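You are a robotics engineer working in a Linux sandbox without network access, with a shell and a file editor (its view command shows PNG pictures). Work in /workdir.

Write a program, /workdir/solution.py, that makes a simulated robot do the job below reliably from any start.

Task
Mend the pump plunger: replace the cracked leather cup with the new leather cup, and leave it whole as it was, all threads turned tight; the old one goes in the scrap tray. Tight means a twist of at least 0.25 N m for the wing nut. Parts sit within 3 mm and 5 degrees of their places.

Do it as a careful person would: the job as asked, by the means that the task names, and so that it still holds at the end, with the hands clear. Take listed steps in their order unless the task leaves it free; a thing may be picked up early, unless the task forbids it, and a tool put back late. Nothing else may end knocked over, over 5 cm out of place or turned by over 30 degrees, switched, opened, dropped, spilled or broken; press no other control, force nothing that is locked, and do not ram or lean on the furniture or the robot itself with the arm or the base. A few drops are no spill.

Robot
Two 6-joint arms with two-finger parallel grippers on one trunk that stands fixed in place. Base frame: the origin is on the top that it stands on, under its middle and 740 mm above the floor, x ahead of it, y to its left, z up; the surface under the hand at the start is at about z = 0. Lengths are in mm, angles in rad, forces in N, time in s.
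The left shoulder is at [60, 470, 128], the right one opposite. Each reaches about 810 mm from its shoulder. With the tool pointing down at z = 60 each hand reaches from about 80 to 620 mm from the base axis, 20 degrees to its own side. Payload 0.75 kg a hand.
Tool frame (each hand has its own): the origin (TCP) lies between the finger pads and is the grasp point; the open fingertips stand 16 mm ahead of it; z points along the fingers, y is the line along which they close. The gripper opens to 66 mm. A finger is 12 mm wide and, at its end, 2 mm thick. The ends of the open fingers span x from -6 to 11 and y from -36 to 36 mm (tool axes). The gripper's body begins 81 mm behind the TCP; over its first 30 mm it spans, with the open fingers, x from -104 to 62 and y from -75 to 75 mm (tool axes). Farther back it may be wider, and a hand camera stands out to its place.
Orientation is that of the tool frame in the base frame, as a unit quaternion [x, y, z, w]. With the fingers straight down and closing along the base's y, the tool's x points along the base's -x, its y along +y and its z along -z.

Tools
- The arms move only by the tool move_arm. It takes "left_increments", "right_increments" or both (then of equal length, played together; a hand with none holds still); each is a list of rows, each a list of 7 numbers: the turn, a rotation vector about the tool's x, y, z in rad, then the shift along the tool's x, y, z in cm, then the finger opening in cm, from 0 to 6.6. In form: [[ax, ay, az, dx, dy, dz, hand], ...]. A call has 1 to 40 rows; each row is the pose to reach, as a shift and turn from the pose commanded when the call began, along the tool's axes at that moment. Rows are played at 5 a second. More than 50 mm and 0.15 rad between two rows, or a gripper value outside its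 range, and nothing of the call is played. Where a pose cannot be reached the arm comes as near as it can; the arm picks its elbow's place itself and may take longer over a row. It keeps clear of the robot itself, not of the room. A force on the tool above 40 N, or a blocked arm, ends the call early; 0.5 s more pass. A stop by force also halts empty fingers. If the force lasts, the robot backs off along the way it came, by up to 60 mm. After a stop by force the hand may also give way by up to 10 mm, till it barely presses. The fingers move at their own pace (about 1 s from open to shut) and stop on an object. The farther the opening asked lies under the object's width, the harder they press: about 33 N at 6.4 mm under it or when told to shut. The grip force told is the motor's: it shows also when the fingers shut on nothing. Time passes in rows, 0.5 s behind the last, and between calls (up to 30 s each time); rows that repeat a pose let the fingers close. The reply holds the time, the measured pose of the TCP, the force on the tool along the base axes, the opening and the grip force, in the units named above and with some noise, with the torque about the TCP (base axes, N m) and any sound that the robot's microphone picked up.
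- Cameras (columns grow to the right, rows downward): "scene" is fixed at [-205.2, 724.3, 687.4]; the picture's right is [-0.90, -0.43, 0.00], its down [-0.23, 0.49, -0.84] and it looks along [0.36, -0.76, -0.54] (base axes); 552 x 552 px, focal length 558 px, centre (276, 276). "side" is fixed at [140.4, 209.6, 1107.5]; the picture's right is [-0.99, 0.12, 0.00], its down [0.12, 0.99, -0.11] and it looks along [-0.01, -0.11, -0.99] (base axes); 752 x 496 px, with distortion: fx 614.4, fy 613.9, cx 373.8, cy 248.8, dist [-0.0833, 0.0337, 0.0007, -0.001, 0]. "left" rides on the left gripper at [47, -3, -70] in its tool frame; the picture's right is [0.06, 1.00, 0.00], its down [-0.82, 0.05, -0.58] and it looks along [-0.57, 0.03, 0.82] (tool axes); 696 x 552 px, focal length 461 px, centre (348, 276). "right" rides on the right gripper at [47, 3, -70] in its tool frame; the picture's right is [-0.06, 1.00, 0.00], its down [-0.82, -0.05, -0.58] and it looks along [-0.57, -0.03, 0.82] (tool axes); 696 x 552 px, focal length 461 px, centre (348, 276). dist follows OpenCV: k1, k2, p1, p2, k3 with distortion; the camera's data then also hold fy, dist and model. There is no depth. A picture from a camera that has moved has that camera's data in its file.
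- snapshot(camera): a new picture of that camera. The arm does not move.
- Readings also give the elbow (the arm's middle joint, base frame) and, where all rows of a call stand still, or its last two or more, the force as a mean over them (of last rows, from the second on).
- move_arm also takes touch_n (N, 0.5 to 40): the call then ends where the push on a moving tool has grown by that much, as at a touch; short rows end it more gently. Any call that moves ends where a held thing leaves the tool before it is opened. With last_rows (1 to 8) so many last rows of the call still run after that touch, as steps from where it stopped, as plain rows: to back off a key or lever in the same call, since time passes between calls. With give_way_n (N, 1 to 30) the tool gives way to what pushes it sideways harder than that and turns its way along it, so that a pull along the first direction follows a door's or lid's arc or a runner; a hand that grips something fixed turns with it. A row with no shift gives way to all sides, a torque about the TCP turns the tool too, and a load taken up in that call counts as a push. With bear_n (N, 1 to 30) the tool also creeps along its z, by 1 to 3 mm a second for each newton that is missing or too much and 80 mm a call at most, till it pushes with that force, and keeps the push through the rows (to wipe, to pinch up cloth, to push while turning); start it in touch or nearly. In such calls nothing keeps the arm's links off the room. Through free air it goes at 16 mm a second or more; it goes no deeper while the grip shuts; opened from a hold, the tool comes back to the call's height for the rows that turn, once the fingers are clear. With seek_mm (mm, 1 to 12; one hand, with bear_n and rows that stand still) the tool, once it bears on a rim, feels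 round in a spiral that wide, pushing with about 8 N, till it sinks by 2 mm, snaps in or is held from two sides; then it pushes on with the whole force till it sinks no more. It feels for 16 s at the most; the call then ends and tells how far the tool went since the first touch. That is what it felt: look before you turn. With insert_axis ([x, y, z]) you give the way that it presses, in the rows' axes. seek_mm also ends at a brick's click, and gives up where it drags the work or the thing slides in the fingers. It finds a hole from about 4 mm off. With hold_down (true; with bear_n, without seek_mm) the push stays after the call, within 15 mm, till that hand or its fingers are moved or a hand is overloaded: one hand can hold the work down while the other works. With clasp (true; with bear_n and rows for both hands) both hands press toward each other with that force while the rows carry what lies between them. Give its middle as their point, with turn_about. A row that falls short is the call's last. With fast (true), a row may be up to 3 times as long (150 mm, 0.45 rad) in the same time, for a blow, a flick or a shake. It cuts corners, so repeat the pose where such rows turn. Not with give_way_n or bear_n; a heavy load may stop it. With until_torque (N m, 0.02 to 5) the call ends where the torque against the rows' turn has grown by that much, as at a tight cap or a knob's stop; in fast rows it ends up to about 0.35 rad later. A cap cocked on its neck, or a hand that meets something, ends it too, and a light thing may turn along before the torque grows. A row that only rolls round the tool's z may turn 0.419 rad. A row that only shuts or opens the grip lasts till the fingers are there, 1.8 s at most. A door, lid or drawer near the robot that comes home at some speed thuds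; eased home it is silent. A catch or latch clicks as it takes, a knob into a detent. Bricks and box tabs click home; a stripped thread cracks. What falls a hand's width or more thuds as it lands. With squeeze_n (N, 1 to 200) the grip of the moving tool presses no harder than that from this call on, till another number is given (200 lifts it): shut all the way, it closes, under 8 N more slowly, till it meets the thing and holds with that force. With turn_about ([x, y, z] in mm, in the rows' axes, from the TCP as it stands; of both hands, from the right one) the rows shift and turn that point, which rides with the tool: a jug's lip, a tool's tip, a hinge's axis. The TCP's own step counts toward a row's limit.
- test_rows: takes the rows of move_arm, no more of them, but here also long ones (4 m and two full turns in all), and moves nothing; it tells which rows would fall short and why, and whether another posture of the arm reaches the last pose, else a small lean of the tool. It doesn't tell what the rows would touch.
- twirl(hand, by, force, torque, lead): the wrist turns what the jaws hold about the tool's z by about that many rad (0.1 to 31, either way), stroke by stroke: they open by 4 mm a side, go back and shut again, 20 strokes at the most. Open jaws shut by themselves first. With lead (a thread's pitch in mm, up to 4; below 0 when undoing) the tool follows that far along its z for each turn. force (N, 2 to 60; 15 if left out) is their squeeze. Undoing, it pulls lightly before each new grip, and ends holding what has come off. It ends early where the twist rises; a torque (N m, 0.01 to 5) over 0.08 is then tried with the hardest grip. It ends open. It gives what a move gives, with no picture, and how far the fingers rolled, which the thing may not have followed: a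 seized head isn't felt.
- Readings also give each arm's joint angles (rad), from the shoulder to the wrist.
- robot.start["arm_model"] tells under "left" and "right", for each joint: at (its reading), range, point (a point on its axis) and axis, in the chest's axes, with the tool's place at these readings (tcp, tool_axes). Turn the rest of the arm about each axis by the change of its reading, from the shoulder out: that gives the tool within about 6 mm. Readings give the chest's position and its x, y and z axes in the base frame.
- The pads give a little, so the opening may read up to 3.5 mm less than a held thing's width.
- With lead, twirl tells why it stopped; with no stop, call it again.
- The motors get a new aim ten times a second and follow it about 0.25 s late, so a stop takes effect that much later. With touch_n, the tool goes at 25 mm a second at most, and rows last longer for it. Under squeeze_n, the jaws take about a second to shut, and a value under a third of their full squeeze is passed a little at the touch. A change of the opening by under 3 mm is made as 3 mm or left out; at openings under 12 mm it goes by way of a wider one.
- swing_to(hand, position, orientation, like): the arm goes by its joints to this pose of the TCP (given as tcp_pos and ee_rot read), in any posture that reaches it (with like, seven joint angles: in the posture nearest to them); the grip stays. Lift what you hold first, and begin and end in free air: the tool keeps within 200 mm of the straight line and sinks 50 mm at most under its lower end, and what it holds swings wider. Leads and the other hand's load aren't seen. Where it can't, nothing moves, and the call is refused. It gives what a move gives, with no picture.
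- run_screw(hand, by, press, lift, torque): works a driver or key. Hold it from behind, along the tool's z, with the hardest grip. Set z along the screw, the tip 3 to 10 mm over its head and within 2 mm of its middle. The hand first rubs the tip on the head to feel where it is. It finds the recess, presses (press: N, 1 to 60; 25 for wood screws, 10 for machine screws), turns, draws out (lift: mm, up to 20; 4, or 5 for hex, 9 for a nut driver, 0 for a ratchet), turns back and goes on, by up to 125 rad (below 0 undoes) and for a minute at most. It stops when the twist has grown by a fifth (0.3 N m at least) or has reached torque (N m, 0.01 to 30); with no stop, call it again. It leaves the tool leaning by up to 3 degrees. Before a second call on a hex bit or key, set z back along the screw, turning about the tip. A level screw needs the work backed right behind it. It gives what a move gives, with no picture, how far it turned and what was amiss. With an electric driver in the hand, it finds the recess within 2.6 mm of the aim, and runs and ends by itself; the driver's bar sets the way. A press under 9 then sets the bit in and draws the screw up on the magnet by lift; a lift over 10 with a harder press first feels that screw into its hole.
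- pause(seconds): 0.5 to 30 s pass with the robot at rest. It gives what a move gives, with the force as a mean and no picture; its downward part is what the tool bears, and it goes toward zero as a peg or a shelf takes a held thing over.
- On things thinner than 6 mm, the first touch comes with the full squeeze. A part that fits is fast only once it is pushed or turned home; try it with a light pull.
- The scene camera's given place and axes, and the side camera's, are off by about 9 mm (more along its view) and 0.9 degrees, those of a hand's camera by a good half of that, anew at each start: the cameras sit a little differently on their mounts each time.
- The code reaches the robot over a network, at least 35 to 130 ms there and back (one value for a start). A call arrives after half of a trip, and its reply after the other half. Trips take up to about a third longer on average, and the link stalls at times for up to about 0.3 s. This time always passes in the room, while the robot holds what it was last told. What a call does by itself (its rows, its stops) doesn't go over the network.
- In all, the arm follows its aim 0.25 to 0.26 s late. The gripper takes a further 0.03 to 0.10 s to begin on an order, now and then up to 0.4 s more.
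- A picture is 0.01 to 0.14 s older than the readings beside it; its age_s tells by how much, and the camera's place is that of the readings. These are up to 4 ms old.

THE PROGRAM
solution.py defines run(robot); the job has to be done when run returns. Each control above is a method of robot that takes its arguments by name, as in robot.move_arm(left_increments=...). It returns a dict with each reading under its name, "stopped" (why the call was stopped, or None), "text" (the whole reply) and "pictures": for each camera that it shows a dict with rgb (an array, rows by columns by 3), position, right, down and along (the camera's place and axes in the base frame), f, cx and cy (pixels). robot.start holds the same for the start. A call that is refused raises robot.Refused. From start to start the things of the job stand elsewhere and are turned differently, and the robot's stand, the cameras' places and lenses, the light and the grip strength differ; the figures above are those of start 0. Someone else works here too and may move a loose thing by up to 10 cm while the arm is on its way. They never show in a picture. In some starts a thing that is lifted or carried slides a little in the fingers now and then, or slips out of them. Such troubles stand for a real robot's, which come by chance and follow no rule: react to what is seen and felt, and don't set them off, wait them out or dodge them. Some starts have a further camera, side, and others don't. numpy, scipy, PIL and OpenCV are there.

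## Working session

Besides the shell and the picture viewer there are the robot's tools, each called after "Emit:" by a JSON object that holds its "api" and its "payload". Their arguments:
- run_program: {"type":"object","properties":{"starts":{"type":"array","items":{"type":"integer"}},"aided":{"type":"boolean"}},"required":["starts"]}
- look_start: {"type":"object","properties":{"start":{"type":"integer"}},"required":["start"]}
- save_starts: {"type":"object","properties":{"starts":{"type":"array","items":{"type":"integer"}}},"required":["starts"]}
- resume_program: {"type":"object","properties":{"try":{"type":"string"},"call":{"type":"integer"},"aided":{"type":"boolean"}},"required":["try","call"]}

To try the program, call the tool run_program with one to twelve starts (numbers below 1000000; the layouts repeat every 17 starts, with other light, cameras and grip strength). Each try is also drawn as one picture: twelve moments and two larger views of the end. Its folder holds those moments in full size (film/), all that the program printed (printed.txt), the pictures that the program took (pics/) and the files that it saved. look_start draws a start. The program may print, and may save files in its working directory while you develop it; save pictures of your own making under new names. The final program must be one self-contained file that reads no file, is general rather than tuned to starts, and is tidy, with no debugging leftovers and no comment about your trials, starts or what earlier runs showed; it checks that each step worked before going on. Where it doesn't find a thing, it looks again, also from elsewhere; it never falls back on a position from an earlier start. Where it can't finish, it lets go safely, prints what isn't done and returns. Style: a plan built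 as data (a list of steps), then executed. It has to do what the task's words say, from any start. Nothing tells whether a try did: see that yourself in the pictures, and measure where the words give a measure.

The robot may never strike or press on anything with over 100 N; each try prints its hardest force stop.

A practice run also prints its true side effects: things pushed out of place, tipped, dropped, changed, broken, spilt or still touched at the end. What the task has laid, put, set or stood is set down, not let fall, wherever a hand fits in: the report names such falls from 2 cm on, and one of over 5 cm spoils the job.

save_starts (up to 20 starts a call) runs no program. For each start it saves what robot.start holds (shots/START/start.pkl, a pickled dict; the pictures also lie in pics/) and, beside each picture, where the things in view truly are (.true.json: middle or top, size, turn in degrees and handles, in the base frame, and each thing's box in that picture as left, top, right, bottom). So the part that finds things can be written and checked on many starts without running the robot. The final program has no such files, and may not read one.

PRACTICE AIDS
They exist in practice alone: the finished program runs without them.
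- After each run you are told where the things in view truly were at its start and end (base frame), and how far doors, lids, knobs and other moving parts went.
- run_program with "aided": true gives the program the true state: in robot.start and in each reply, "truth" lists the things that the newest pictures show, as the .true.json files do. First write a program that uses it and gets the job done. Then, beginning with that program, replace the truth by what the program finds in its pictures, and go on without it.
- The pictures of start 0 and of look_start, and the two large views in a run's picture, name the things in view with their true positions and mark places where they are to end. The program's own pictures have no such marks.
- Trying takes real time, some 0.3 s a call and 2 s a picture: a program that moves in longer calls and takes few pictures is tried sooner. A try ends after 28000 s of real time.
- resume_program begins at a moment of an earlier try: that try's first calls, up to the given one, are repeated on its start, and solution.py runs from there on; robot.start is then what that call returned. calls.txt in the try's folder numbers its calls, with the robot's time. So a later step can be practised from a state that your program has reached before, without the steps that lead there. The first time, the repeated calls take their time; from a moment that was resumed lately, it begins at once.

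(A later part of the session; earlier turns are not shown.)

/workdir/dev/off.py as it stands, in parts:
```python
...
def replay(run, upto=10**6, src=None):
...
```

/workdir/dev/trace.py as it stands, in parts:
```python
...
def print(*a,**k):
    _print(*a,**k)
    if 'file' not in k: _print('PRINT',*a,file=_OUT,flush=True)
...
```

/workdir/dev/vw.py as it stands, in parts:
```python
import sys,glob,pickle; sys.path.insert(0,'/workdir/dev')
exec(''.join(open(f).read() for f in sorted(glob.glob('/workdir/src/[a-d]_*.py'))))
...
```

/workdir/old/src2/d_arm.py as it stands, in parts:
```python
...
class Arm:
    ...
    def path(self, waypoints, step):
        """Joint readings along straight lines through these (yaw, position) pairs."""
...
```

Emit:
{"api": "run_program", "payload": {"starts": [2,9,1,5,6,7,8,10,11,12,13,16], "aided": true}}

```text
start 2: the program ran to its end; ended at 352 s after 214 calls; force stops 1, the hardest at 52 N; side effects: none; picture: runs/019_start2/film.png
truly, at the start (base frame, mm): new leather cup middle [105.0, 339.0, 9.0], turned -173.0 degrees; follower plate middle [160.0, 100.0, 130.0], turned 90.0 degrees; spacer collar middle [160.0, 100.0, 144.0], turned 90.0 degrees; wing nut middle [160.0, 100.0, 163.0], turned 90.0 degrees; cracked leather cup middle [160.0, 100.0, 113.0], turned 90.0 degrees; scrap top [206.0, -122.0, 4.0], turned 53.0 degrees
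truly, at the end (base frame, mm): new leather cup middle [105.0, 339.0, 9.0], turned -173.0 degrees; follower plate middle [271.0, 225.0, 8.0], turned 98.0 degrees; spacer collar middle [315.0, 96.0, 6.0], turned 119.0 degrees; wing nut middle [164.0, 234.0, 13.0], turned 166.0 degrees; cracked leather cup middle [209.0, -126.0, 13.0], turned 51.0 degrees; scrap top [205.0, -122.0, 4.0], turned 53.0 degrees; scrap tray middle [205.0, -122.0, 14.0], turned 53.0 degrees; pump grease tin middle [-60.0, -200.0, 35.0], turned 110.0 degrees
Trying to fit the new cup: the fingers came down on something.
Trying to fit the new cup: the left arm cannot reach [254. 134. 374.].
Trying to fit the new cup: the left arm cannot reach [252. 143. 379.].
Trying to fit the new cup: the left arm cannot reach [327. 348. 427.].
Trying to fit the new cup: the left arm cannot reach [335. 348. 441.].
Trying to fit the new cup: the left arm cannot reach [335. 348. 441.].
Trying to fit the new cup: the left arm cannot reach [335. 348. 441.].
Not done: fit the new cup; fit the follower plate; fit the collar; start the wing nut on its thread; run the wing nut down; tighten the wing nut; draw the hands back.

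start 9: the program ran to its end; ended at 559 s after 334 calls; force stops 0; side effects: none; picture: runs/019_start9/film.png
truly, at the start (base frame, mm): new leather cup middle [458.0, -53.0, 9.0], turned 63.0 degrees; follower plate middle [184.0, -42.0, 130.0], turned 45.0 degrees; spacer collar middle [184.0, -42.0, 144.0], turned 45.0 degrees; wing nut middle [184.0, -42.0, 163.0], turned 45.0 degrees; cracked leather cup middle [184.0, -42.0, 113.0], turned 45.0 degrees; scrap top [66.0, -196.0, 4.0], turned 65.0 degrees; leaflet middle [170.0, 238.0, 133.0], turned 38.0 degrees; scrap tray middle [66.0, -196.0, 14.0], turned 65.0 degrees
truly, at the end (base frame, mm): new leather cup middle [184.0, -42.0, 113.0], turned 90.0 degrees; follower plate middle [184.0, -43.0, 130.0], turned 51.0 degrees; spacer collar middle [185.0, -42.0, 144.0], turned 12.0 degrees; wing nut middle [184.0, -42.0, 163.0], turned -170.0 degrees; cracked leather cup middle [64.0, -195.0, 13.0], turned 61.0 degrees; scrap top [63.0, -196.0, 4.0], turned 64.0 degrees; leaflet middle [170.0, 238.0, 133.0], turned 38.0 degrees; scrap tray middle [63.0, -196.0, 14.0], turned 64.0 degrees
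Trying to fit the new cup: the new cup sat askew in the fingers.
The wing nut is tightened with 0.46 N m.
The plunger is mended.

start 1: the program ran to its end; ended at 524 s after 308 calls; force stops 0; side effects: none; picture: runs/019_start1/film.png
truly, at the start (base frame, mm): new leather cup middle [100.0, 168.0, 9.0], turned -20.0 degrees; follower plate middle [184.0, -28.0, 130.0], turned 135.0 degrees; spacer collar middle [184.0, -28.0, 144.0], turned 135.0 degrees; wing nut middle [184.0, -28.0, 163.0], turned 135.0 degrees; cracked leather cup middle [184.0, -28.0, 113.0], turned 135.0 degrees; scrap top [365.0, -41.0, 4.0], turned 142.0 degrees; scrap tray middle [365.0, -41.0, 14.0], turned 142.0 degrees; pipe paste tin middle [71.0, -283.0, 25.0], turned 155.0 degrees; pump grease tin middle [240.0, -396.0, 35.0], turned 155.0 degrees
truly, at the end (base frame, mm): new leather cup middle [184.0, -28.0, 113.0], turned 0.0 degrees; follower plate middle [184.0, -28.0, 130.0], turned 136.0 degrees; spacer collar middle [184.0, -28.0, 144.0], turned 141.0 degrees; wing nut middle [184.0, -28.0, 163.0], turned 7.0 degrees; cracked leather cup middle [366.0, -39.0, 13.0], turned 120.0 degrees; scrap top [365.0, -41.0, 4.0], turned 142.0 degrees; pump grease tin middle [240.0, -396.0, 35.0], turned 155.0 degrees; pipe paste tin middle [71.0, -283.0, 25.0], turned 155.0 degrees; scrap tray middle [365.0, -41.0, 14.0], turned 142.0 degrees
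The wing nut is tightened with 0.46 N m.
The plunger is mended.

start 5: the program ran to its end; ended at 491 s after 306 calls; force stops 0; side effects: none; picture: runs/019_start5/film.png
truly, at the start (base frame, mm): new leather cup middle [253.0, -188.0, 9.0], turned 72.0 degrees; follower plate middle [219.0, -64.0, 130.0], turned 135.0 degrees; spacer collar middle [219.0, -64.0, 144.0], turned 135.0 degrees; wing nut middle [219.0, -64.0, 163.0], turned 135.0 degrees; cracked leather cup middle [219.0, -64.0, 113.0], turned 135.0 degrees; scrap top [387.0, -88.0, 4.0], turned 165.0 degrees; pump grease tin middle [276.0, -431.0, 35.0], turned 155.0 degrees; pipe paste tin middle [106.0, -318.0, 25.0], turned 155.0 degrees; scrap tray middle [387.0, -88.0, 14.0], turned 165.0 degrees
truly, at the end (base frame, mm): new leather cup middle [219.0, -64.0, 113.0], turned -5.0 degrees; follower plate middle [219.0, -64.0, 130.0], turned 136.0 degrees; spacer collar middle [219.0, -63.0, 144.0], turned 136.0 degrees; wing nut middle [219.0, -64.0, 163.0], turned -18.0 degrees; cracked leather cup middle [386.0, -89.0, 13.0], turned 101.0 degrees; scrap top [387.0, -88.0, 4.0], turned 165.0 degrees; pump grease tin middle [276.0, -431.0, 35.0], turned 155.0 degrees; pipe paste tin middle [106.0, -318.0, 25.0], turned 155.0 degrees; scrap tray middle [387.0, -88.0, 14.0], turned 165.0 degrees
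The wing nut is tightened with 0.50 N m.
The plunger is mended.

start 6: the program ran to its end; ended at 539 s after 336 calls; force stops 0; side effects: none; picture: runs/019_start6/film.png
truly, at the start (base frame, mm): new leather cup middle [134.0, 239.0, 9.0], turned -130.0 degrees; follower plate middle [160.0, 100.0, 130.0], turned 90.0 degrees; spacer collar middle [160.0, 100.0, 144.0], turned 90.0 degrees; wing nut middle [160.0, 100.0, 163.0], turned 90.0 degrees; cracked leather cup middle [160.0, 100.0, 113.0], turned 90.0 degrees; scrap top [263.0, -130.0, 4.0], turned 52.0 degrees
truly, at the end (base frame, mm): new leather cup middle [161.0, 100.0, 113.0], turned -178.0 degrees; follower plate middle [160.0, 101.0, 130.0], turned 83.0 degrees; spacer collar middle [160.0, 101.0, 144.0], turned 83.0 degrees; wing nut middle [160.0, 100.0, 163.0], turned -159.0 degrees; cracked leather cup middle [265.0, -135.0, 13.0], turned 140.0 degrees; scrap top [263.0, -130.0, 4.0], turned 52.0 degrees; scrap tray middle [263.0, -130.0, 14.0], turned 52.0 degrees; pump grease tin middle [-60.0, -200.0, 35.0], turned 110.0 degrees
The wing nut is tightened with 0.47 N m.
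The plunger is mended.

start 7: the program ran to its end; ended at 536 s after 315 calls; force stops 0; side effects: none; picture: runs/019_start7/film.png
truly, at the start (base frame, mm): new leather cup middle [101.0, 184.0, 9.0], turned -39.0 degrees; follower plate middle [184.0, -28.0, 130.0], turned 135.0 degrees; spacer collar middle [184.0, -28.0, 144.0], turned 135.0 degrees; wing nut middle [184.0, -28.0, 163.0], turned 135.0 degrees; cracked leather cup middle [184.0, -28.0, 113.0], turned 135.0 degrees; scrap top [345.0, -232.0, 4.0], turned 113.0 degrees; scrap tray middle [345.0, -232.0, 14.0], turned 113.0 degrees; pipe paste tin middle [71.0, -283.0, 25.0], turned 155.0 degrees; pump grease tin middle [240.0, -396.0, 35.0], turned 155.0 degrees
truly, at the end (base frame, mm): new leather cup middle [184.0, -29.0, 113.0], turned -32.0 degrees; follower plate middle [183.0, -28.0, 130.0], turned 103.0 degrees; spacer collar middle [184.0, -28.0, 144.0], turned 142.0 degrees; wing nut middle [184.0, -28.0, 163.0], turned 13.0 degrees; cracked leather cup middle [345.0, -226.0, 13.0], turned 101.0 degrees; scrap top [346.0, -233.0, 4.0], turned 113.0 degrees; pump grease tin middle [240.0, -396.0, 35.0], turned 155.0 degrees; scrap tray middle [346.0, -233.0, 14.0], turned 113.0 degrees; pipe paste tin middle [71.0, -283.0, 25.0], turned 155.0 degrees
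The wing nut is tightened with 0.48 N m.
The plunger is mended.

start 8: the program ran to its end; ended at 639 s after 384 calls; force stops 0; side effects: none; picture: runs/019_start8/film.png
truly, at the start (base frame, mm): new leather cup middle [341.0, 15.0, 9.0], turned 102.0 degrees; follower plate middle [255.0, -99.0, 130.0], turned 135.0 degrees; spacer collar middle [255.0, -99.0, 144.0], turned 135.0 degrees; wing nut middle [255.0, -99.0, 163.0], turned 135.0 degrees; cracked leather cup middle [255.0, -99.0, 113.0], turned 135.0 degrees; scrap top [440.0, -185.0, 4.0], turned 151.0 degrees; pump grease tin middle [311.0, -467.0, 35.0], turned 155.0 degrees; pipe paste tin middle [141.0, -354.0, 25.0], turned 155.0 degrees; scrap tray middle [440.0, -185.0, 14.0], turned 151.0 degrees
truly, at the end (base frame, mm): new leather cup middle [254.0, -100.0, 113.0], turned 89.0 degrees; follower plate middle [254.0, -99.0, 130.0], turned 129.0 degrees; spacer collar middle [255.0, -98.0, 144.0], turned 129.0 degrees; wing nut middle [255.0, -99.0, 163.0], turned -3.0 degrees; cracked leather cup middle [444.0, -186.0, 13.0], turned 109.0 degrees; scrap top [440.0, -185.0, 4.0], turned 151.0 degrees; pipe paste tin middle [153.0, -356.0, 25.0], turned 154.0 degrees; pump grease tin middle [311.0, -467.0, 35.0], turned 155.0 degrees; scrap tray middle [440.0, -185.0, 14.0], turned 151.0 degrees
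Trying to lay the collar aside: the collar left the fingers.
Trying to lay the collar aside: the collar is not where it seemed to be.
The wing nut is tightened with 0.54 N m.
The plunger is mended.

start 10: the program ran to its end; ended at 542 s after 362 calls; force stops 0; side effects: none; picture: runs/019_start10/film.png
truly, at the start (base frame, mm): new leather cup middle [309.0, 31.0, 9.0], turned -127.0 degrees; follower plate middle [184.0, -42.0, 130.0], turned 45.0 degrees; spacer collar middle [184.0, -42.0, 144.0], turned 45.0 degrees; wing nut middle [184.0, -42.0, 163.0], turned 45.0 degrees; cracked leather cup middle [184.0, -42.0, 113.0], turned 45.0 degrees; scrap top [90.0, -226.0, 4.0], turned 55.0 degrees; leaflet middle [266.0, 323.0, 133.0], turned 41.0 degrees; scrap tray middle [90.0, -226.0, 14.0], turned 55.0 degrees
truly, at the end (base frame, mm): new leather cup middle [184.0, -42.0, 113.0], turned -117.0 degrees; follower plate middle [183.0, -43.0, 130.0], turned 40.0 degrees; spacer collar middle [183.0, -43.0, 144.0], turned 59.0 degrees; wing nut middle [184.0, -42.0, 163.0], turned -170.0 degrees; cracked leather cup middle [92.0, -220.0, 13.0], turned 55.0 degrees; scrap top [88.0, -226.0, 4.0], turned 56.0 degrees; leaflet middle [266.0, 323.0, 133.0], turned 41.0 degrees; scrap tray middle [88.0, -226.0, 14.0], turned 56.0 degrees
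Trying to tighten the wing nut: the twist reached only 0.16 N m.
The wing nut is tightened with 0.53 N m.
The plunger is mended.

start 11: the program ran to its end; ended at 220 s after 137 calls; force stops 10, the hardest at 59 N; side effects: pl nut is still touched; picture: runs/019_start11/film.png
truly, at the start (base frame, mm): new leather cup middle [113.0, 76.0, 9.0], turned -123.0 degrees; follower plate middle [255.0, -28.0, 130.0], turned 135.0 degrees; spacer collar middle [255.0, -28.0, 144.0], turned 135.0 degrees; wing nut middle [255.0, -28.0, 163.0], turned 135.0 degrees; cracked leather cup middle [255.0, -28.0, 113.0], turned 135.0 degrees; scrap top [357.0, -174.0, 4.0], turned 101.0 degrees; scrap tray middle [357.0, -174.0, 14.0], turned 101.0 degrees; pipe paste tin middle [141.0, -283.0, 25.0], turned 155.0 degrees; pump grease tin middle [311.0, -396.0, 35.0], turned 155.0 degrees; leaflet middle [-98.0, -143.0, 133.0], turned 134.0 degrees
truly, at the end (base frame, mm): new leather cup middle [113.0, 76.0, 9.0], turned -123.0 degrees; follower plate middle [254.0, -28.0, 130.0], turned 135.0 degrees; spacer collar middle [254.0, -28.0, 144.0], turned 140.0 degrees; wing nut middle [233.0, -297.0, 320.0], turned 24.0 degrees; cracked leather cup middle [254.0, -28.0, 113.0], turned 135.0 degrees; scrap top [357.0, -174.0, 4.0], turned 101.0 degrees; pipe paste tin middle [141.0, -283.0, 25.0], turned 155.0 degrees; pump grease tin middle [311.0, -396.0, 35.0], turned 155.0 degrees; scrap tray middle [357.0, -174.0, 14.0], turned 101.0 degrees; leaflet middle [-98.0, -143.0, 133.0], turned 134.0 degrees
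Trying to unscrew the wing nut: the wing nut does not turn.
Trying to lay the wing nut aside: the right arm met something (stopped in row 6 (right hand): the force on the tool passed its limit at 49 N (the readings are from after the stop); the commanded pose is now the measured one).
Trying to lay the wing nut aside: the right arm met something (stopped in row 7 (right hand): the force on the tool passed its limit at 46 N (the readings are from after the stop); the commanded pose is now the measured one).
Trying to lay the wing nut aside: the right arm met something (stopped in row 6 (right hand): the force on the tool passed its limit at 53 N (the readings are from after the stop); the commanded pose is now the measured one).
Trying to lay the wing nut aside: the right arm met something (stopped in row 6 (right hand): the force on the tool passed its limit at 50 N (the readings are from after the stop); the commanded pose is now the measured one).
Trying to lay the wing nut aside: the right arm met something (stopped in row 6 (right hand): the force on the tool passed its limit at 49 N (the readings are from after the stop); the commanded pose is now the measured one).
Trying to lay the wing nut aside: the right arm met something (stopped in row 6 (right hand): the force on the tool passed its limit at 49 N (the readings are from after the stop); the commanded pose is now the measured one).
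Trying to lay the wing nut aside: the right arm met something (stopped in row 6 (right hand): the force on the tool passed its limit at 51 N (the readings are from after the stop); the commanded pose is now the measured one).
Trying to set down what is held: the right arm met something (stopped in row 6 (right hand): the force on the tool passed its limit at 47 N (the readings are from after the stop); the commanded pose is now the measured one).
Trying to set down what is held: the right arm met something (stopped in row 6 (right hand): the force on the tool passed its limit at 48 N (the readings are from after the stop); the commanded pose is now the measured one).
Not done: lay the wing nut aside; lay the collar aside; lay the follower plate aside; put the cracked cup in the scrap tray; fit the new cup; fit the follower plate; fit the collar; start the wing nut on its thread; run the wing nut down; tighten the wing nut; draw the hands back.

start 12: the program ran to its end; ended at 578 s after 344 calls; force stops 0; side effects: none; picture: runs/019_start12/film.png
truly, at the start (base frame, mm): new leather cup middle [259.0, 164.0, 9.0], turned -46.0 degrees; follower plate middle [184.0, -28.0, 130.0], turned 135.0 degrees; spacer collar middle [184.0, -28.0, 144.0], turned 135.0 degrees; wing nut middle [184.0, -28.0, 163.0], turned 135.0 degrees; cracked leather cup middle [184.0, -28.0, 113.0], turned 135.0 degrees; scrap top [417.0, -66.0, 4.0], turned 144.0 degrees; scrap tray middle [417.0, -66.0, 14.0], turned 144.0 degrees; pipe paste tin middle [71.0, -283.0, 25.0], turned 155.0 degrees; pump grease tin middle [240.0, -396.0, 35.0], turned 155.0 degrees
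truly, at the end (base frame, mm): new leather cup middle [184.0, -29.0, 113.0], turned -62.0 degrees; follower plate middle [184.0, -29.0, 130.0], turned 142.0 degrees; spacer collar middle [184.0, -29.0, 144.0], turned 143.0 degrees; wing nut middle [184.0, -28.0, 163.0], turned 169.0 degrees; cracked leather cup middle [418.0, -61.0, 13.0], turned 115.0 degrees; scrap top [417.0, -66.0, 4.0], turned 144.0 degrees; pump grease tin middle [240.0, -396.0, 35.0], turned 155.0 degrees; pipe paste tin middle [71.0, -283.0, 25.0], turned 155.0 degrees
Trying to fit the collar: the collar left the fingers.
The wing nut is tightened with 0.50 N m.
The plunger is mended.

start 13: the program ran to its end; ended at 509 s after 317 calls; force stops 0; side effects: none; picture: runs/019_start13/film.png
truly, at the start (base frame, mm): new leather cup middle [384.0, -306.0, 9.0], turned -121.0 degrees; follower plate middle [240.0, -255.0, 130.0], turned -45.0 degrees; spacer collar middle [240.0, -255.0, 144.0], turned -45.0 degrees; wing nut middle [240.0, -255.0, 163.0], turned -45.0 degrees; cracked leather cup middle [240.0, -255.0, 113.0], turned -45.0 degrees; scrap top [104.0, -140.0, 4.0], turned -33.0 degrees; leaflet middle [589.0, -224.0, 133.0], turned -59.0 degrees; scrap tray middle [104.0, -140.0, 14.0], turned -33.0 degrees; pipe paste tin middle [354.0, 0.0, 25.0], turned -25.0 degrees
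truly, at the end (base frame, mm): new leather cup middle [241.0, -255.0, 113.0], turned -54.0 degrees; follower plate middle [241.0, -255.0, 130.0], turned -57.0 degrees; spacer collar middle [241.0, -254.0, 144.0], turned -66.0 degrees; wing nut middle [240.0, -255.0, 163.0], turned 168.0 degrees; cracked leather cup middle [109.0, -139.0, 13.0], turned -15.0 degrees; scrap top [104.0, -140.0, 4.0], turned -33.0 degrees; scrap tray middle [104.0, -140.0, 14.0], turned -33.0 degrees; leaflet middle [589.0, -224.0, 133.0], turned -59.0 degrees; pipe paste tin middle [354.0, 0.0, 25.0], turned -25.0 degrees
The wing nut is tightened with 0.45 N m.
The plunger is mended.

start 16: the program ran to its end; ended at 560 s after 358 calls; force stops 0; side effects: none; picture: runs/019_start16/film.png
truly, at the start (base frame, mm): new leather cup middle [294.0, -166.0, 9.0], turned 106.0 degrees; follower plate middle [184.0, -42.0, 130.0], turned 45.0 degrees; spacer collar middle [184.0, -42.0, 144.0], turned 45.0 degrees; wing nut middle [184.0, -42.0, 163.0], turned 45.0 degrees; cracked leather cup middle [184.0, -42.0, 113.0], turned 45.0 degrees; scrap top [133.0, -263.0, 4.0], turned 5.0 degrees; leaflet middle [255.0, 277.0, 133.0], turned 32.0 degrees; scrap tray middle [133.0, -263.0, 14.0], turned 5.0 degrees
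truly, at the end (base frame, mm): new leather cup middle [184.0, -42.0, 113.0], turned 117.0 degrees; follower plate middle [184.0, -42.0, 130.0], turned 51.0 degrees; spacer collar middle [184.0, -43.0, 144.0], turned 48.0 degrees; wing nut middle [184.0, -42.0, 163.0], turned -169.0 degrees; cracked leather cup middle [137.0, -265.0, 13.0], turned 47.0 degrees; leaflet middle [255.0, 277.0, 133.0], turned 32.0 degrees; scrap tray middle [134.0, -263.0, 14.0], turned 5.0 degrees
Trying to lay the wing nut aside: the wing nut left the fingers.
Trying to lay the wing nut aside: the right arm cannot reach [-145. -454.  240.].
Trying to fit the follower plate: the follower plate sat askew in the fingers.
The wing nut is tightened with 0.49 N m.
The plunger is mended.
```

```bash
cd /workdir; sed -n '/fit the new cup t/,$p' runs/019_start2/out.txt | cut -c1-240 | head -30; echo; sed -n '/unscrew the wing nut t/,$p' runs/019_start11/out.txt | grep -v " grip \|regrip" | cut -c1-260 | head -50
```

```text
=== #163 fit the new cup t=280.5
#163-163 able [[105.1  334.04  18.38]] -> [L]  
#163-163 able [[156.5   95.76 185.  ]] -> [L]  
#163   route right via [ 220. -215.  325.] to [ 230. -300.  325.] roll 0.00 gaps 37..37..56 stretch 0.77
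#163-164 park [R] -> None [ 226.3 -300.4  329.5] roll -0.00 F[4. 3. 3.] Mz -0.04 op 66.1 
#164-164 able [[105.1  334.04  18.38]] -> [L]  
#164-164 park [R] -> None [ 226.3 -300.4  329.5] roll -0.00 F[4. 3. 3.] Mz -0.04 op 66.1 
#164   route left via [167. 318. 329.] to [105. 334.  62.] roll 0.52 gaps 56..-61..-23 stretch 0.32
#165 move_arm t=288.6 left hand out of reach, approached as far as the arm can: row 16 (row 16: the arm would meet the robot's body; short by 9.0 mm and 0.0 rad)
#166-166 spot [new cup, [view], [105.1  334.04  -0.12], 120] -> Fit([105.29 335.19   0.12] yaw 0 tilt 0.0 sh 0.66)   TRUE [105.0, 339.0] z0.0 yaw -173.0 tilt 0
#167 move_arm t=289.6 left hand out of reach, approached as far as the arm can: row 1 (row 1: the arm would meet the robot's body; short by 23.0 mm and 0.017 rad)
#168 move_arm t=290.4 left hand out of reach, approached as far as the arm can: row 1 (row 1: the arm would meet the robot's body; short by 22.0 mm and 0.017 rad)
#169 move_arm t=291.2 left hand out of reach, approached as far as the arm can: row 1 (row 1: the arm would meet the robot's body; short by 22.0 mm and 0.017 rad)
#170 move_arm t=292.1 left hand out of reach, approached as far as the arm can: row 1 (row 1: the arm would meet the robot's body; short by 21.0 mm and 0.017 rad)
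#171 move_arm t=292.9 left hand out of reach, approached as far as the arm can: row 1 (row 1: the arm would meet the robot's body; short by 20.0 mm and 0.0 rad)
#172 move_arm t=293.7 left hand out of reach, approached as far as the arm can: row 1 (row 1: the arm would meet the robot's body; short by 19.0 mm and 0.0 rad)
#173 move_arm t=294.5 left hand out of reach, approached as far as the arm can: row 1 (row 1: the arm would meet the robot's body; short by 19.0 mm and 0.0 rad)
#166-174 reach_down [L, 2.41, [105.29 335.19  18.62]] TROUBLE the fingers came down on something
PRINT Trying to fit the new cup: the fingers came down on something.
#174-174 recover [] -> None  
#174-174 able [[105.29 335.19  18.62]] -> [L]  
#174-174 able [[156.5   95.76 185.  ]] -> [L]  
#174-174 park [R] -> None [ 226.3 -300.4  329.5] roll -0.00 F[4. 3. 3.] Mz -0.04 op 66.1 
#174-174 able [[105.29 335.19  18.62]] -> [L]  
#174-174 park [R] -> None [ 226.3 -300.4  329.5] roll -0.00 F[4. 3. 3.] Mz -0.04 op 66.1 
#174   route left via [116. 307. 149.] to [105. 335.  62.] roll -0.52 gaps 5..-59..-24 stretch 0.32
#176-176 spot [new cup, [view], [105.29 335.19   0.12], 120] -> None   TRUE [105.0, 339.0] z0.0 yaw -173.0 tilt 0
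#178-178 spot [new cup, [view, view], [105.29 335.19   0.  ], 200] -> Fit([ 90.43 318.18   0.08] yaw -0 tilt 0.0 sh 0.80)   TRUE [105.0, 339.0] z0.0 yaw -173.0 tilt 0
#178-178 able [[ 90.43 318.18  18.58]] -> [L]  
#178-178 park [R] -> None [ 226.3 -300.4  329.5] roll -0.00 F[4. 3. 3.] Mz -0.04 op 66.1 

=== #13 unscrew the wing nut t=25.5
#13-13 park [L] -> None [227.2 303.4 325.8] roll 0.00 F[ 3. -3.  3.] Mz 0.04 op 65.9 
#13   route right via [273. -55. 231.] to [256. -36. 212.] roll 0.51 gaps 44..9..9 stretch 0.92
#15   cal right n 6 pts 172/225 med 0.74 moved [ 0.71 -0.82  0.38]  [-1.2  -0.77 -0.51  2.69  0.14 -1.57]
#13-15 sight_nut [R] -> Fit([255.14 -24.91 148.51] yaw 134 tilt 0.0 sh 0.94) rod+[  3.5 -10.5 213.7] roll 0.52 F[4. 8. 3.] Mz -0.03 op 65.9  TRUE [255.0, -28.0] z150.0 yaw 135.0 tilt 0
#16-19 reach_down [R, -4.33, [255.42 -25.82 168.51]] -> None rod+[  0.7   0.1 168.3] roll -2.34 F[2. 4. 0.] Mz 0.00 op 65.9 
#15-19 reach_for_hub [R, Fit([255.14 -24.91 148.51] yaw 134 tilt 0.0 sh 0.94), 1] -> -4.33 rod+[  0.7   0.1 168.3] roll -2.34 F[2. 4. 0.] Mz 0.00 op 65.9 
#21 move_arm t=40.8 stopped in row 7 (right hand): the force on the tool passed its limit at 59 N (the readings are from after the stop); the commanded pose is now the measured one
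#20-21 spin [3.14] -> stopped in row 7 (right hand): the force on the tool passed its limit at 59 N (the readings are from after the stop); the commanded pose is now the measured one rod+[-12.9 -14.6 170.3] roll -0.45 F[ 0. -1.  1.] Mz -0.03 op 2.0 
PRINT Trying to unscrew the wing nut: the wing nut does not turn.
#21-23 recover [] -> None  
#23-23 park [L] -> None [227.2 303.4 325.8] roll 0.00 F[ 3. -3.  3.] Mz 0.04 op 65.9 
#23   route right via [242. -34. 220.] to [248. -32. 212.] roll -0.49 gaps 16..9..9 stretch 0.92
#25   cal right n 7 pts 137/182 med 0.85 moved [-1.16 -0.01 -0.74]  [-1.11 -0.99 -0.23  2.52 -0.08 -1.31]
#23-25 sight_nut [R] -> Fit([256.99 -25.37 148.99] yaw 41 tilt 0.0 sh 0.80) rod+[ -8.8  -6.4 214. ] roll -0.49 F[2. 8. 4.] Mz -0.01 op 65.9  TRUE [255.0, -28.0] z150.0 yaw -138.0 tilt 0
#26-36 reach_down [R, -2.82, [255.42 -25.82 168.99]] -> None rod+[ -0.1  -0.5 167.5] roll -0.84 F[ 0.  1. -3.] Mz 0.00 op 65.9 
#25-36 reach_for_hub [R, Fit([256.99 -25.37 148.99] yaw 41 tilt 0.0 sh 0.80), 1] -> -2.82 rod+[ -0.1  -0.5 167.5] roll -0.84 F[ 0.  1. -3.] Mz 0.00 op 65.9 
#37-38 spin [3.14] -> None rod+[ -0.1  -1.7 169.9] roll 2.29 F[-0.  0.  0.] Mz -0.02 op 23.0 
#39-40 spin [-3.14] -> None rod+[  1.   -0.7 170.9] roll -0.83 F[ 0.  2. -3.] Mz 0.00 op 65.5 
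#41-42 spin [3.14] -> None rod+[ -0.2  -1.8 172.4] roll 2.30 F[-2. -2. -0.] Mz -0.06 op 23.0 
#43-44 spin [-3.14] -> None rod+[  0.7  -1.1 173.8] roll -0.83 F[-0. -2. -3.] Mz -0.03 op 65.5 
#46-47 spin [3.14] -> None rod+[ -0.8  -1.4 170. ] roll 2.28 F[ -4. -10.   1.] Mz -0.07 op 23.0 
#48-49 spin [-3.13] -> None rod+[  0.1   1.1 169.6] roll -0.83 F[-2. -5. -2.] Mz -0.02 op 65.9 
#50-51 spin [3.14] -> None rod+[  0.3  -1.  169.8] roll 2.29 F[-3. -5.  4.] Mz -0.09 op 23.0 
#52-53 spin [-3.12] -> None rod+[ -0.5   0.5 170. ] roll -0.81 F[-1. -4. -1.] Mz -0.03 op 65.9 
#56-57 spin [3.14] -> None rod+[  0.6  -1.5 172.2] roll 2.30 F[ 4. 11.  2.] Mz -0.05 op 23.0 
#58-59 spin [-3.14] -> None rod+[ -0.   -2.4 172.6] roll -0.82 F[ 1.  2. -2.] Mz -0.02 op 65.9 
#61-62 spin [3.14] -> None rod+[ -0.3  -1.6 173.8] roll 2.29 F[-3. -8.  4.] Mz -0.06 op 23.0 
#63-64 spin [-3.13] -> None rod+[  0.2   0.7 172.7] roll -0.82 F[-2. -6. -2.] Mz 0.02 op 65.5 
#65-66 spin [3.14] -> None rod+[ -1.1  -1.5 172.7] roll 2.29 F[ -6. -11.   0.] Mz -0.12 op 23.0 
#67-68 spin [-3.15] -> None rod+[  0.5   2.  172.8] roll -0.83 F[-0. -1. -0.] Mz -0.01 op 65.5 
#70-71 spin [3.14] -> None rod+[  0.1  -1.9 174.9] roll 2.29 F[2. 7. 2.] Mz -0.07 op 23.0 
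#72-73 spin [-3.14] -> None rod+[ -0.2  -1.8 175.3] roll -0.83 F[3. 7. 1.] Mz -0.05 op 65.9 
#75-76 spin [3.14] -> None rod+[ -0.1  -1.9 177.6] roll 2.28 F[-3. -9.  6.] Mz -0.04 op 22.6 
#77-78 spin [-3.12] -> None rod+[  0.7   0.7 177.4] roll -0.81 F[-2. -5. -0.] Mz 0.01 op 65.9 
#79-80 spin [3.14] -> None rod+[ -2.2  -2.6 177.6] roll 2.30 F[ -6. -11.   7.] Mz -0.08 op 21.4 
#81-82 spin [-3.16] -> None rod+[ -0.6   1.4 176.3] roll -0.83 F[-2. -2. -0.] Mz 0.00 op 65.9 
#84-85 spin [3.14] -> None rod+[  0.4  -1.8 180.6] roll 2.29 F[-2. -4.  0.] Mz -0.04 op 21.4 
#86-87 spin [-3.13] -> None rod+[  1.   -0.5 182.6] roll -0.83 F[ 1. -0.  0.] Mz -0.01 op 65.9 
#89-90 spin [3.14] -> None rod+[ -1.6  -2.  177.2] roll 2.29 F[-1. -2.  7.] Mz -0.05 op 19.9 
#90-91 thread_holds [R] -> False rod+[ -2.3  -2.8 182.1] roll 2.28 F[ 0.  1. -4.] Mz 0.01 op 19.9 
#91-92 lift [R, wing nut, Fit([253.16 -28.64 162.09] yaw 41 tilt 0.0 sh 0.00)] -> None rod+[ -2.6  -3.5 211.5] roll 2.29 F[-4. -8. -4.] Mz 0.01 op 19.9 Fit([ 0.02 -0.   20.  ] yaw -24 tilt 0.3 sh 1.00)
=== #92 lay the wing nut aside t=149.4
#92-92 able [[255.42 -25.82 185.  ]] -> [R, L]  
#92-92 parking [[R], [255.42 -25.82   0.  ]] -> [ 230. -220.    0.]  
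#92   route right via [ 321. -134.  220.] to [ 230. -220.   62.] roll 0.00 gaps 15..15..30 stretch 0.55
#94-94 sight_hold [view] -> None [ 227.1 -217.5   61.1] roll -0.01 F[-1. -0.  1.] Mz 0.03 op 19.9 Fit([ 0.02 -0.   20.  ] yaw -24 tilt 0.3 sh 0.00) TRUE [222.0, -225.0] z42.0 yaw 35.0 tilt 2
#96 move_arm t=160.6 stopped in row 6 (right hand): the force on the tool passed its limit at 49 N (the readings are from after the stop); the commanded pose is now the measured one
#92-96 set_down [R, [ 230. -220.    0.]] TROUBLE the right arm met something (stopped in row 6 (right hand): the force on the tool passed its limit at 49 N (the readings are from after the stop); the commanded pose is now the measured one)
PRINT Trying to lay the wing nut aside: the right arm met something (stopped in row 6 (right hand): the force on the tool passed its limit at 49 N (the readings are from after the stop); the commanded pose is now the measured one).
```

```bash
cd /workdir; grep "  cal" runs/019_start11/out.txt | cut -c1-200; cat > /tmp/t4.py <<'E'
import sys; sys.path.insert(0,'/workdir/dev')
from off import *
np.set_printoptions(precision=2,suppress=True,linewidth=200)
for s in (11,8,5,7):
    ns,views,arms=replay('019_start%d'%s,96 if s==11 else 16)
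    a=arms['right']; print(s,'fingers',len(a.finger_edges),'mount turn',a.errors[8:11]/ns['DEG'],'shift',a.errors[11:14],a.errors[14:],views.keys())
E
python3 /tmp/t4.py; python3 dev/pm.py 019_start11 3 0.75 3 5 7 15 25 94
```

```text
#3   cal right n 1 pts 104/114 med 0.21 moved [-8.11 -4.73 13.68] Fit([255.42 -28.44   0.  ] yaw -137 tilt 0.0 sh 0.00) [-0.11 -1.32 -1.12  1.78  1.45  0.3 ]
#5   cal right n 2 pts 129/143 med 0.42 moved [ 2.13  5.29 -4.05] Fit([251.81 -23.74   0.  ] yaw -136 tilt 0.0 sh 0.00) [-0.03 -0.7  -1.23  2.21  0.59 -0.13]
#7   cal right n 3 pts 108/115 med 0.39 moved [ 1.66  1.33 -1.  ] Fit([255.42 -25.82   0.  ] yaw -136 tilt 0.0 sh 0.00) [ 0.02 -0.4  -1.39  1.65  0.54 -0.52]
#11   cal right n 4 pts 173/207 med 0.84 moved [ 0.4  -3.13 -0.52]  [-0.43 -0.99  0.09  1.93 -0.52 -1.22]
#13   cal right n 5 pts 201/231 med 0.85 moved [3.57 0.77 0.51]  [-1.   -0.56 -0.71  2.5   0.24 -1.39]
#15   cal right n 6 pts 172/225 med 0.74 moved [ 0.71 -0.82  0.38]  [-1.2  -0.77 -0.51  2.69  0.14 -1.57]
#25   cal right n 7 pts 137/182 med 0.85 moved [-1.16 -0.01 -0.74]  [-1.11 -0.99 -0.23  2.52 -0.08 -1.31]
Trying to unscrew the wing nut: the wing nut does not turn.
Trying to lay the wing nut aside: the right arm met something (stopped in row 6 (right hand): the force on the tool passed its limit at 49 N (the readings are from after the stop); the commanded pose is now the measured one).
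11 fingers 1 mount turn [ 0.46  0.87 -0.59] shift [1.72 2.6  2.79] [-1.56  0.77  4.05] dict_keys([3, 5, 7, 11, 13, 15, 25, 94])
8 fingers 1 mount turn [ 0.14  0.24 -0.11] shift [ 5.82  2.71 -7.28] [0.63 0.4  0.09] dict_keys([2, 4, 6, 10, 12, 14])
5 fingers 1 mount turn [-0.23  0.17 -0.09] shift [ 2.79 -0.46 -3.09] [ 0.54 -0.11 -0.26] dict_keys([2, 4, 6, 10, 12, 14])
7 fingers 1 mount turn [-0.42  0.37 -0.02] shift [ 5.67  4.95 -7.96] [ 1.14  0.83 -1.12] dict_keys([3, 5, 7, 11, 13, 15])
```

View /workdir/v/m.png

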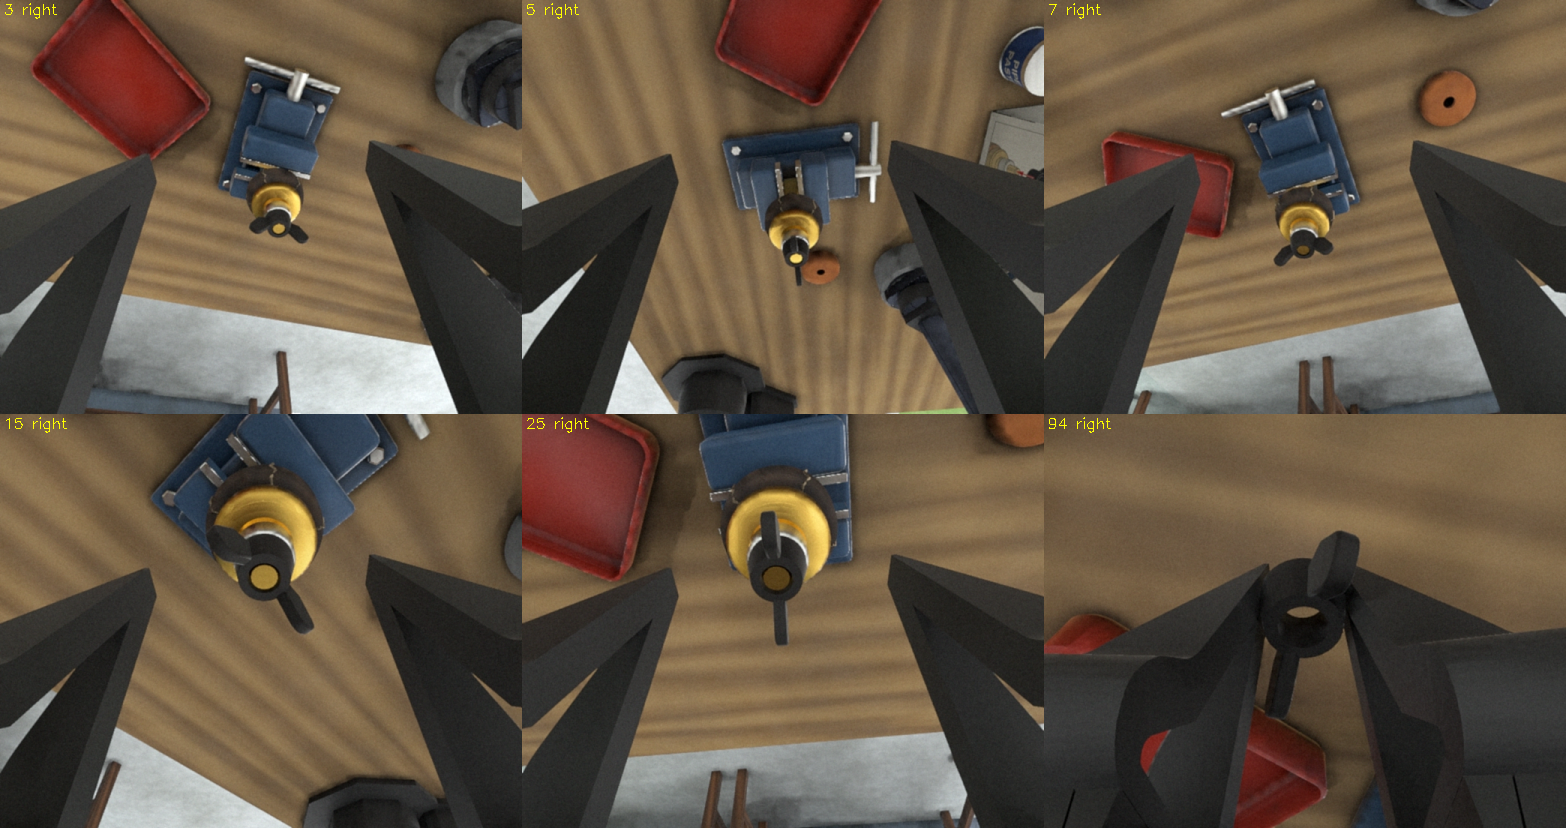

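```bash
cd /workdir && wc -l src/*.py && ls && ls runs | tail -20 && cat src/a_head.py src/b_shapes.py
```

```text
   87 src/a_head.py
   83 src/b_shapes.py
  264 src/c_view.py
  338 src/d_arm.py
  133 src/e_space.py
  588 src/f_job.py
 1493 total
dev
old
pics
runs
shots
solution.py
src
start0
v
015_start3
016_start3
017_start3
017_start4
018_start0
018_start2
018_start4
018_start9
019_start1
019_start10
019_start11
019_start12
019_start13
019_start16
019_start2
019_start5
019_start6
019_start7
019_start8
019_start9
"""Mend the pump plunger: swap the cracked leather cup for the new one.

Lengths are in mm, angles in rad. A pose is a pair (R, p) in the base frame. A hand's
yaw is the bearing of its camera side; a thing's place is the middle of its underside.
"""
from collections import namedtuple
from functools import cached_property

import cv2
import numpy as np
from scipy import ndimage
from scipy.spatial.transform import Rotation

DEG = np.pi / 180
UP = np.array([0.0, 0.0, 1.0])


class Trouble(Exception):
    """A step did not work."""


# ---------------------------------------------------------------- geometry

def turn(vector):
    return cv2.Rodrigues(np.array(vector, float))[0]


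def turn_of(R):
    return Rotation.from_matrix(R).as_rotvec()


def wrap(angle, period=2 * np.pi):
    return (angle + period / 2) % period - period / 2


def heading(angle):
    return np.array([np.cos(angle), np.sin(angle), 0.0])


def bearing(vector):
    return np.arctan2(vector[1], vector[0])


def apart(a, b):
    """Distance in the plan view."""
    return np.hypot(a[0] - b[0], a[1] - b[1])


def at_height(point, z):
    return np.array([point[0], point[1], z], float)


def square_grid(centre, reach, cell):
    span = np.arange(-reach, reach + cell, cell)
    return np.dstack(np.meshgrid(centre[0] + span, centre[1] + span, indexing="ij"))


def robust_fit(residuals, start, sigma, centre=None, scale=1.0, rounds=4):
    """Gauss-Newton with Cauchy weights and a normal prior of spread sigma."""
    x = np.array(start, float)
    sigma = np.asarray(sigma, float)
    centre = x.copy() if centre is None else centre
    for _ in range(rounds):
        r, weight = residuals(x)
        J = np.column_stack([(residuals(x + step * 1e-4)[0] - r) * 1e4 for step in np.diag(sigma)])
        w = weight / (1 + (r / scale) ** 2)
        step = np.linalg.solve(J.T @ (J * w[:, None]) + np.eye(len(x)),
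                               J.T @ (w * r) + (x - centre) / sigma)
        x -= step * sigma
    return x


class Fit(namedtuple("Fit", "R p share")):
    """A thing's pose, and the share of its outline that a picture bears out."""

    @property
    def yaw(self):
        return bearing(self.R[:, 0])

    @property
    def tilt(self):
        return np.arccos(min(abs(self.R[2, 2]), 1.0))


def upright(p, yaw=0.0, share=0.0):
    return Fit(turn(UP * yaw), np.array(p, float), share)


# ---------------------------------------------------------------- shapes
# A shape is a list of convex solids (points, colour), lowest first. The colour names the
# picture signal that rises into the solid; a "rim" is any edge, and None only hides others.

def rounded_box(x, y, z, radius):
    bounds = np.array([x, y, z], float)
    ways = [heading(a * DEG) * np.cos(b * DEG) + UP * np.sin(b * DEG)
            for b in (0, 30, 60) for a in (0, 30, 60, 90)] + [UP]
    corner = np.diff(bounds).ravel() / 2 - radius + radius * np.array(ways)
    signs = [(a, b, c) for a in (-1, 1) for b in (-1, 1) for c in (-1, 1)]
    return np.concatenate([bounds.mean(1) + corner * sign for sign in signs])


def lathe(*profile):
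    """Rings of (radius, z)."""
    ring = np.array([heading(a) for a in np.arange(0, 360, 5) * DEG])
    return np.concatenate([ring * radius + UP * z for radius, z in profile])


def wing(side):
    outline = [(8, 1), (18.7, 6.3), (26.9, 17.2), (26.9, 21.5), (21.1, 26.5), (17.5, 23.8), (8, 14.5)]
    return np.array([(side * r, y, z) for r, z in outline for y in (-2.25, 2.25)], float)


def placed(shape, R, p):
    return [(points @ R.T + p, colour) for points, colour in shape]


def fingers(opening):
    """Both fingers in the tool frame, as the hand camera sees their outline."""
    corners = np.array([(16.5, 20.3, -26.2), (8.3, 0.27, 16.5), (-1.5, -0.21, 15.3), (-22.7, 5.87, -41.3)])
    return [(corners + [0, opening / 2, 0]) * [1, side, 1] for side in (-1, 1)]


NUT, COLLAR, PLATE, OLD_CUP, NEW_CUP, TRAY = (
    "wing nut", "collar", "follower plate", "cracked cup", "new cup", "scrap tray")

# A part: its shape, the colour, radius and height of the patch by which it is spotted, its
# radius and height, the heights of its bore's mouth and of its seat on the rod, the force
# to grip it with and the openings that then tell of a proper hold.
Kind = namedtuple("Kind", "shape colour patch bulk mouth seat squeeze width")
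CUP = lathe((29.1, 0), (29.1, 12), (28.3, 15), (25, 18))
KINDS = {
    NUT: Kind([(lathe((11.9, 0), (10, 15.2)), "dark"), (wing(1), "dark"), (wing(-1), "dark")],
              "dark", (11, 10), (27, 27), 0, 150.0, 200, (18.5, 24.5)),
    COLLAR: Kind([(lathe((12.8, 0.5), (12.8, 11)), "rim"), (lathe((6.5, 12)), "rim")],
                 "steel", (13, 11), (13, 12), 0, 138.0, 25, (21, 27)),
    PLATE: Kind([(lathe((23.9, 1.5), (23.9, 8), (22.7, 10)), "brass"), (lathe((12, 16)), "rim"), (lathe((6.5, 16)), "rim")],
                "brass", (24, 9), (24, 16), 0, 122.0, 25, (41, 49)),
    OLD_CUP: Kind([(CUP, "worn"), (lathe((6.4, 18)), "rim")], "worn", (29, 13), (29, 18), 15, 104.0, 12, (48, 60)),
    NEW_CUP: Kind([(CUP, "orange"), (lathe((6.4, 18)), "rim")], "orange", (29, 13), (29, 18), 15, 104.0, 12, (48, 60)),
}
STUD_TOP = 163.9
THREAD_TOP = 160.4
PITCH = 1.75
TRAY_FLOOR = 4.0

# The vise in its own frame: the plunger rod at the origin, x toward the handle.
VISE = [(rounded_box((-75.8, 86.1), (-50.9, 50.9), (0, 10.9), 4.8), "blue"),
        (rounded_box((-60.5, 75.6), (-28.4, 28.4), (5, 42), 5.6), "blue"),
        (rounded_box((13.9, 40.6), (-40.3, 40.3), (41, 73.7), 4.7), "blue"),
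        (rounded_box((-40.3, -13.9), (-40.3, 40.3), (41, 73.7), 4.7), "blue"),
        (rounded_box((-14, 14), (-42, 42), (50, 75), 1), None),
        (rounded_box((75, 110), (-8, 8), (20, 38), 1), None),
        (rounded_box((92, 108), (-62, 62), (24, 34), 1), None)]


def vise_shape(stack):
    """The vise with these parts on the rod. Loose ones have play, so then the stud counts instead."""
    parts = [solid for name in stack if name != NUT
             for solid in placed(KINDS[name].shape[:1], np.eye(3), UP * KINDS[name].seat)]
    if NUT in stack:
        return VISE + parts + [(lathe((13, 138), (13, 176)), None)]
    below = [(points, None) for points, _ in parts] or [(lathe((23.4, 109), (23.4, 115.2)), "brass")]
    return VISE + below + [(lathe((6.5, 120), (6.5, THREAD_TOP)), None), (lathe((5.0, STUD_TOP)), "rim")]


def squeezed(name, opening):
    """A part's shape between the fingers, where leather gives way."""
    (body, colour), *rest = KINDS[name].shape
    return [(body * [1, min((opening + 1) / 58, 1) if body is CUP else 1, 1], colour), *rest]
```

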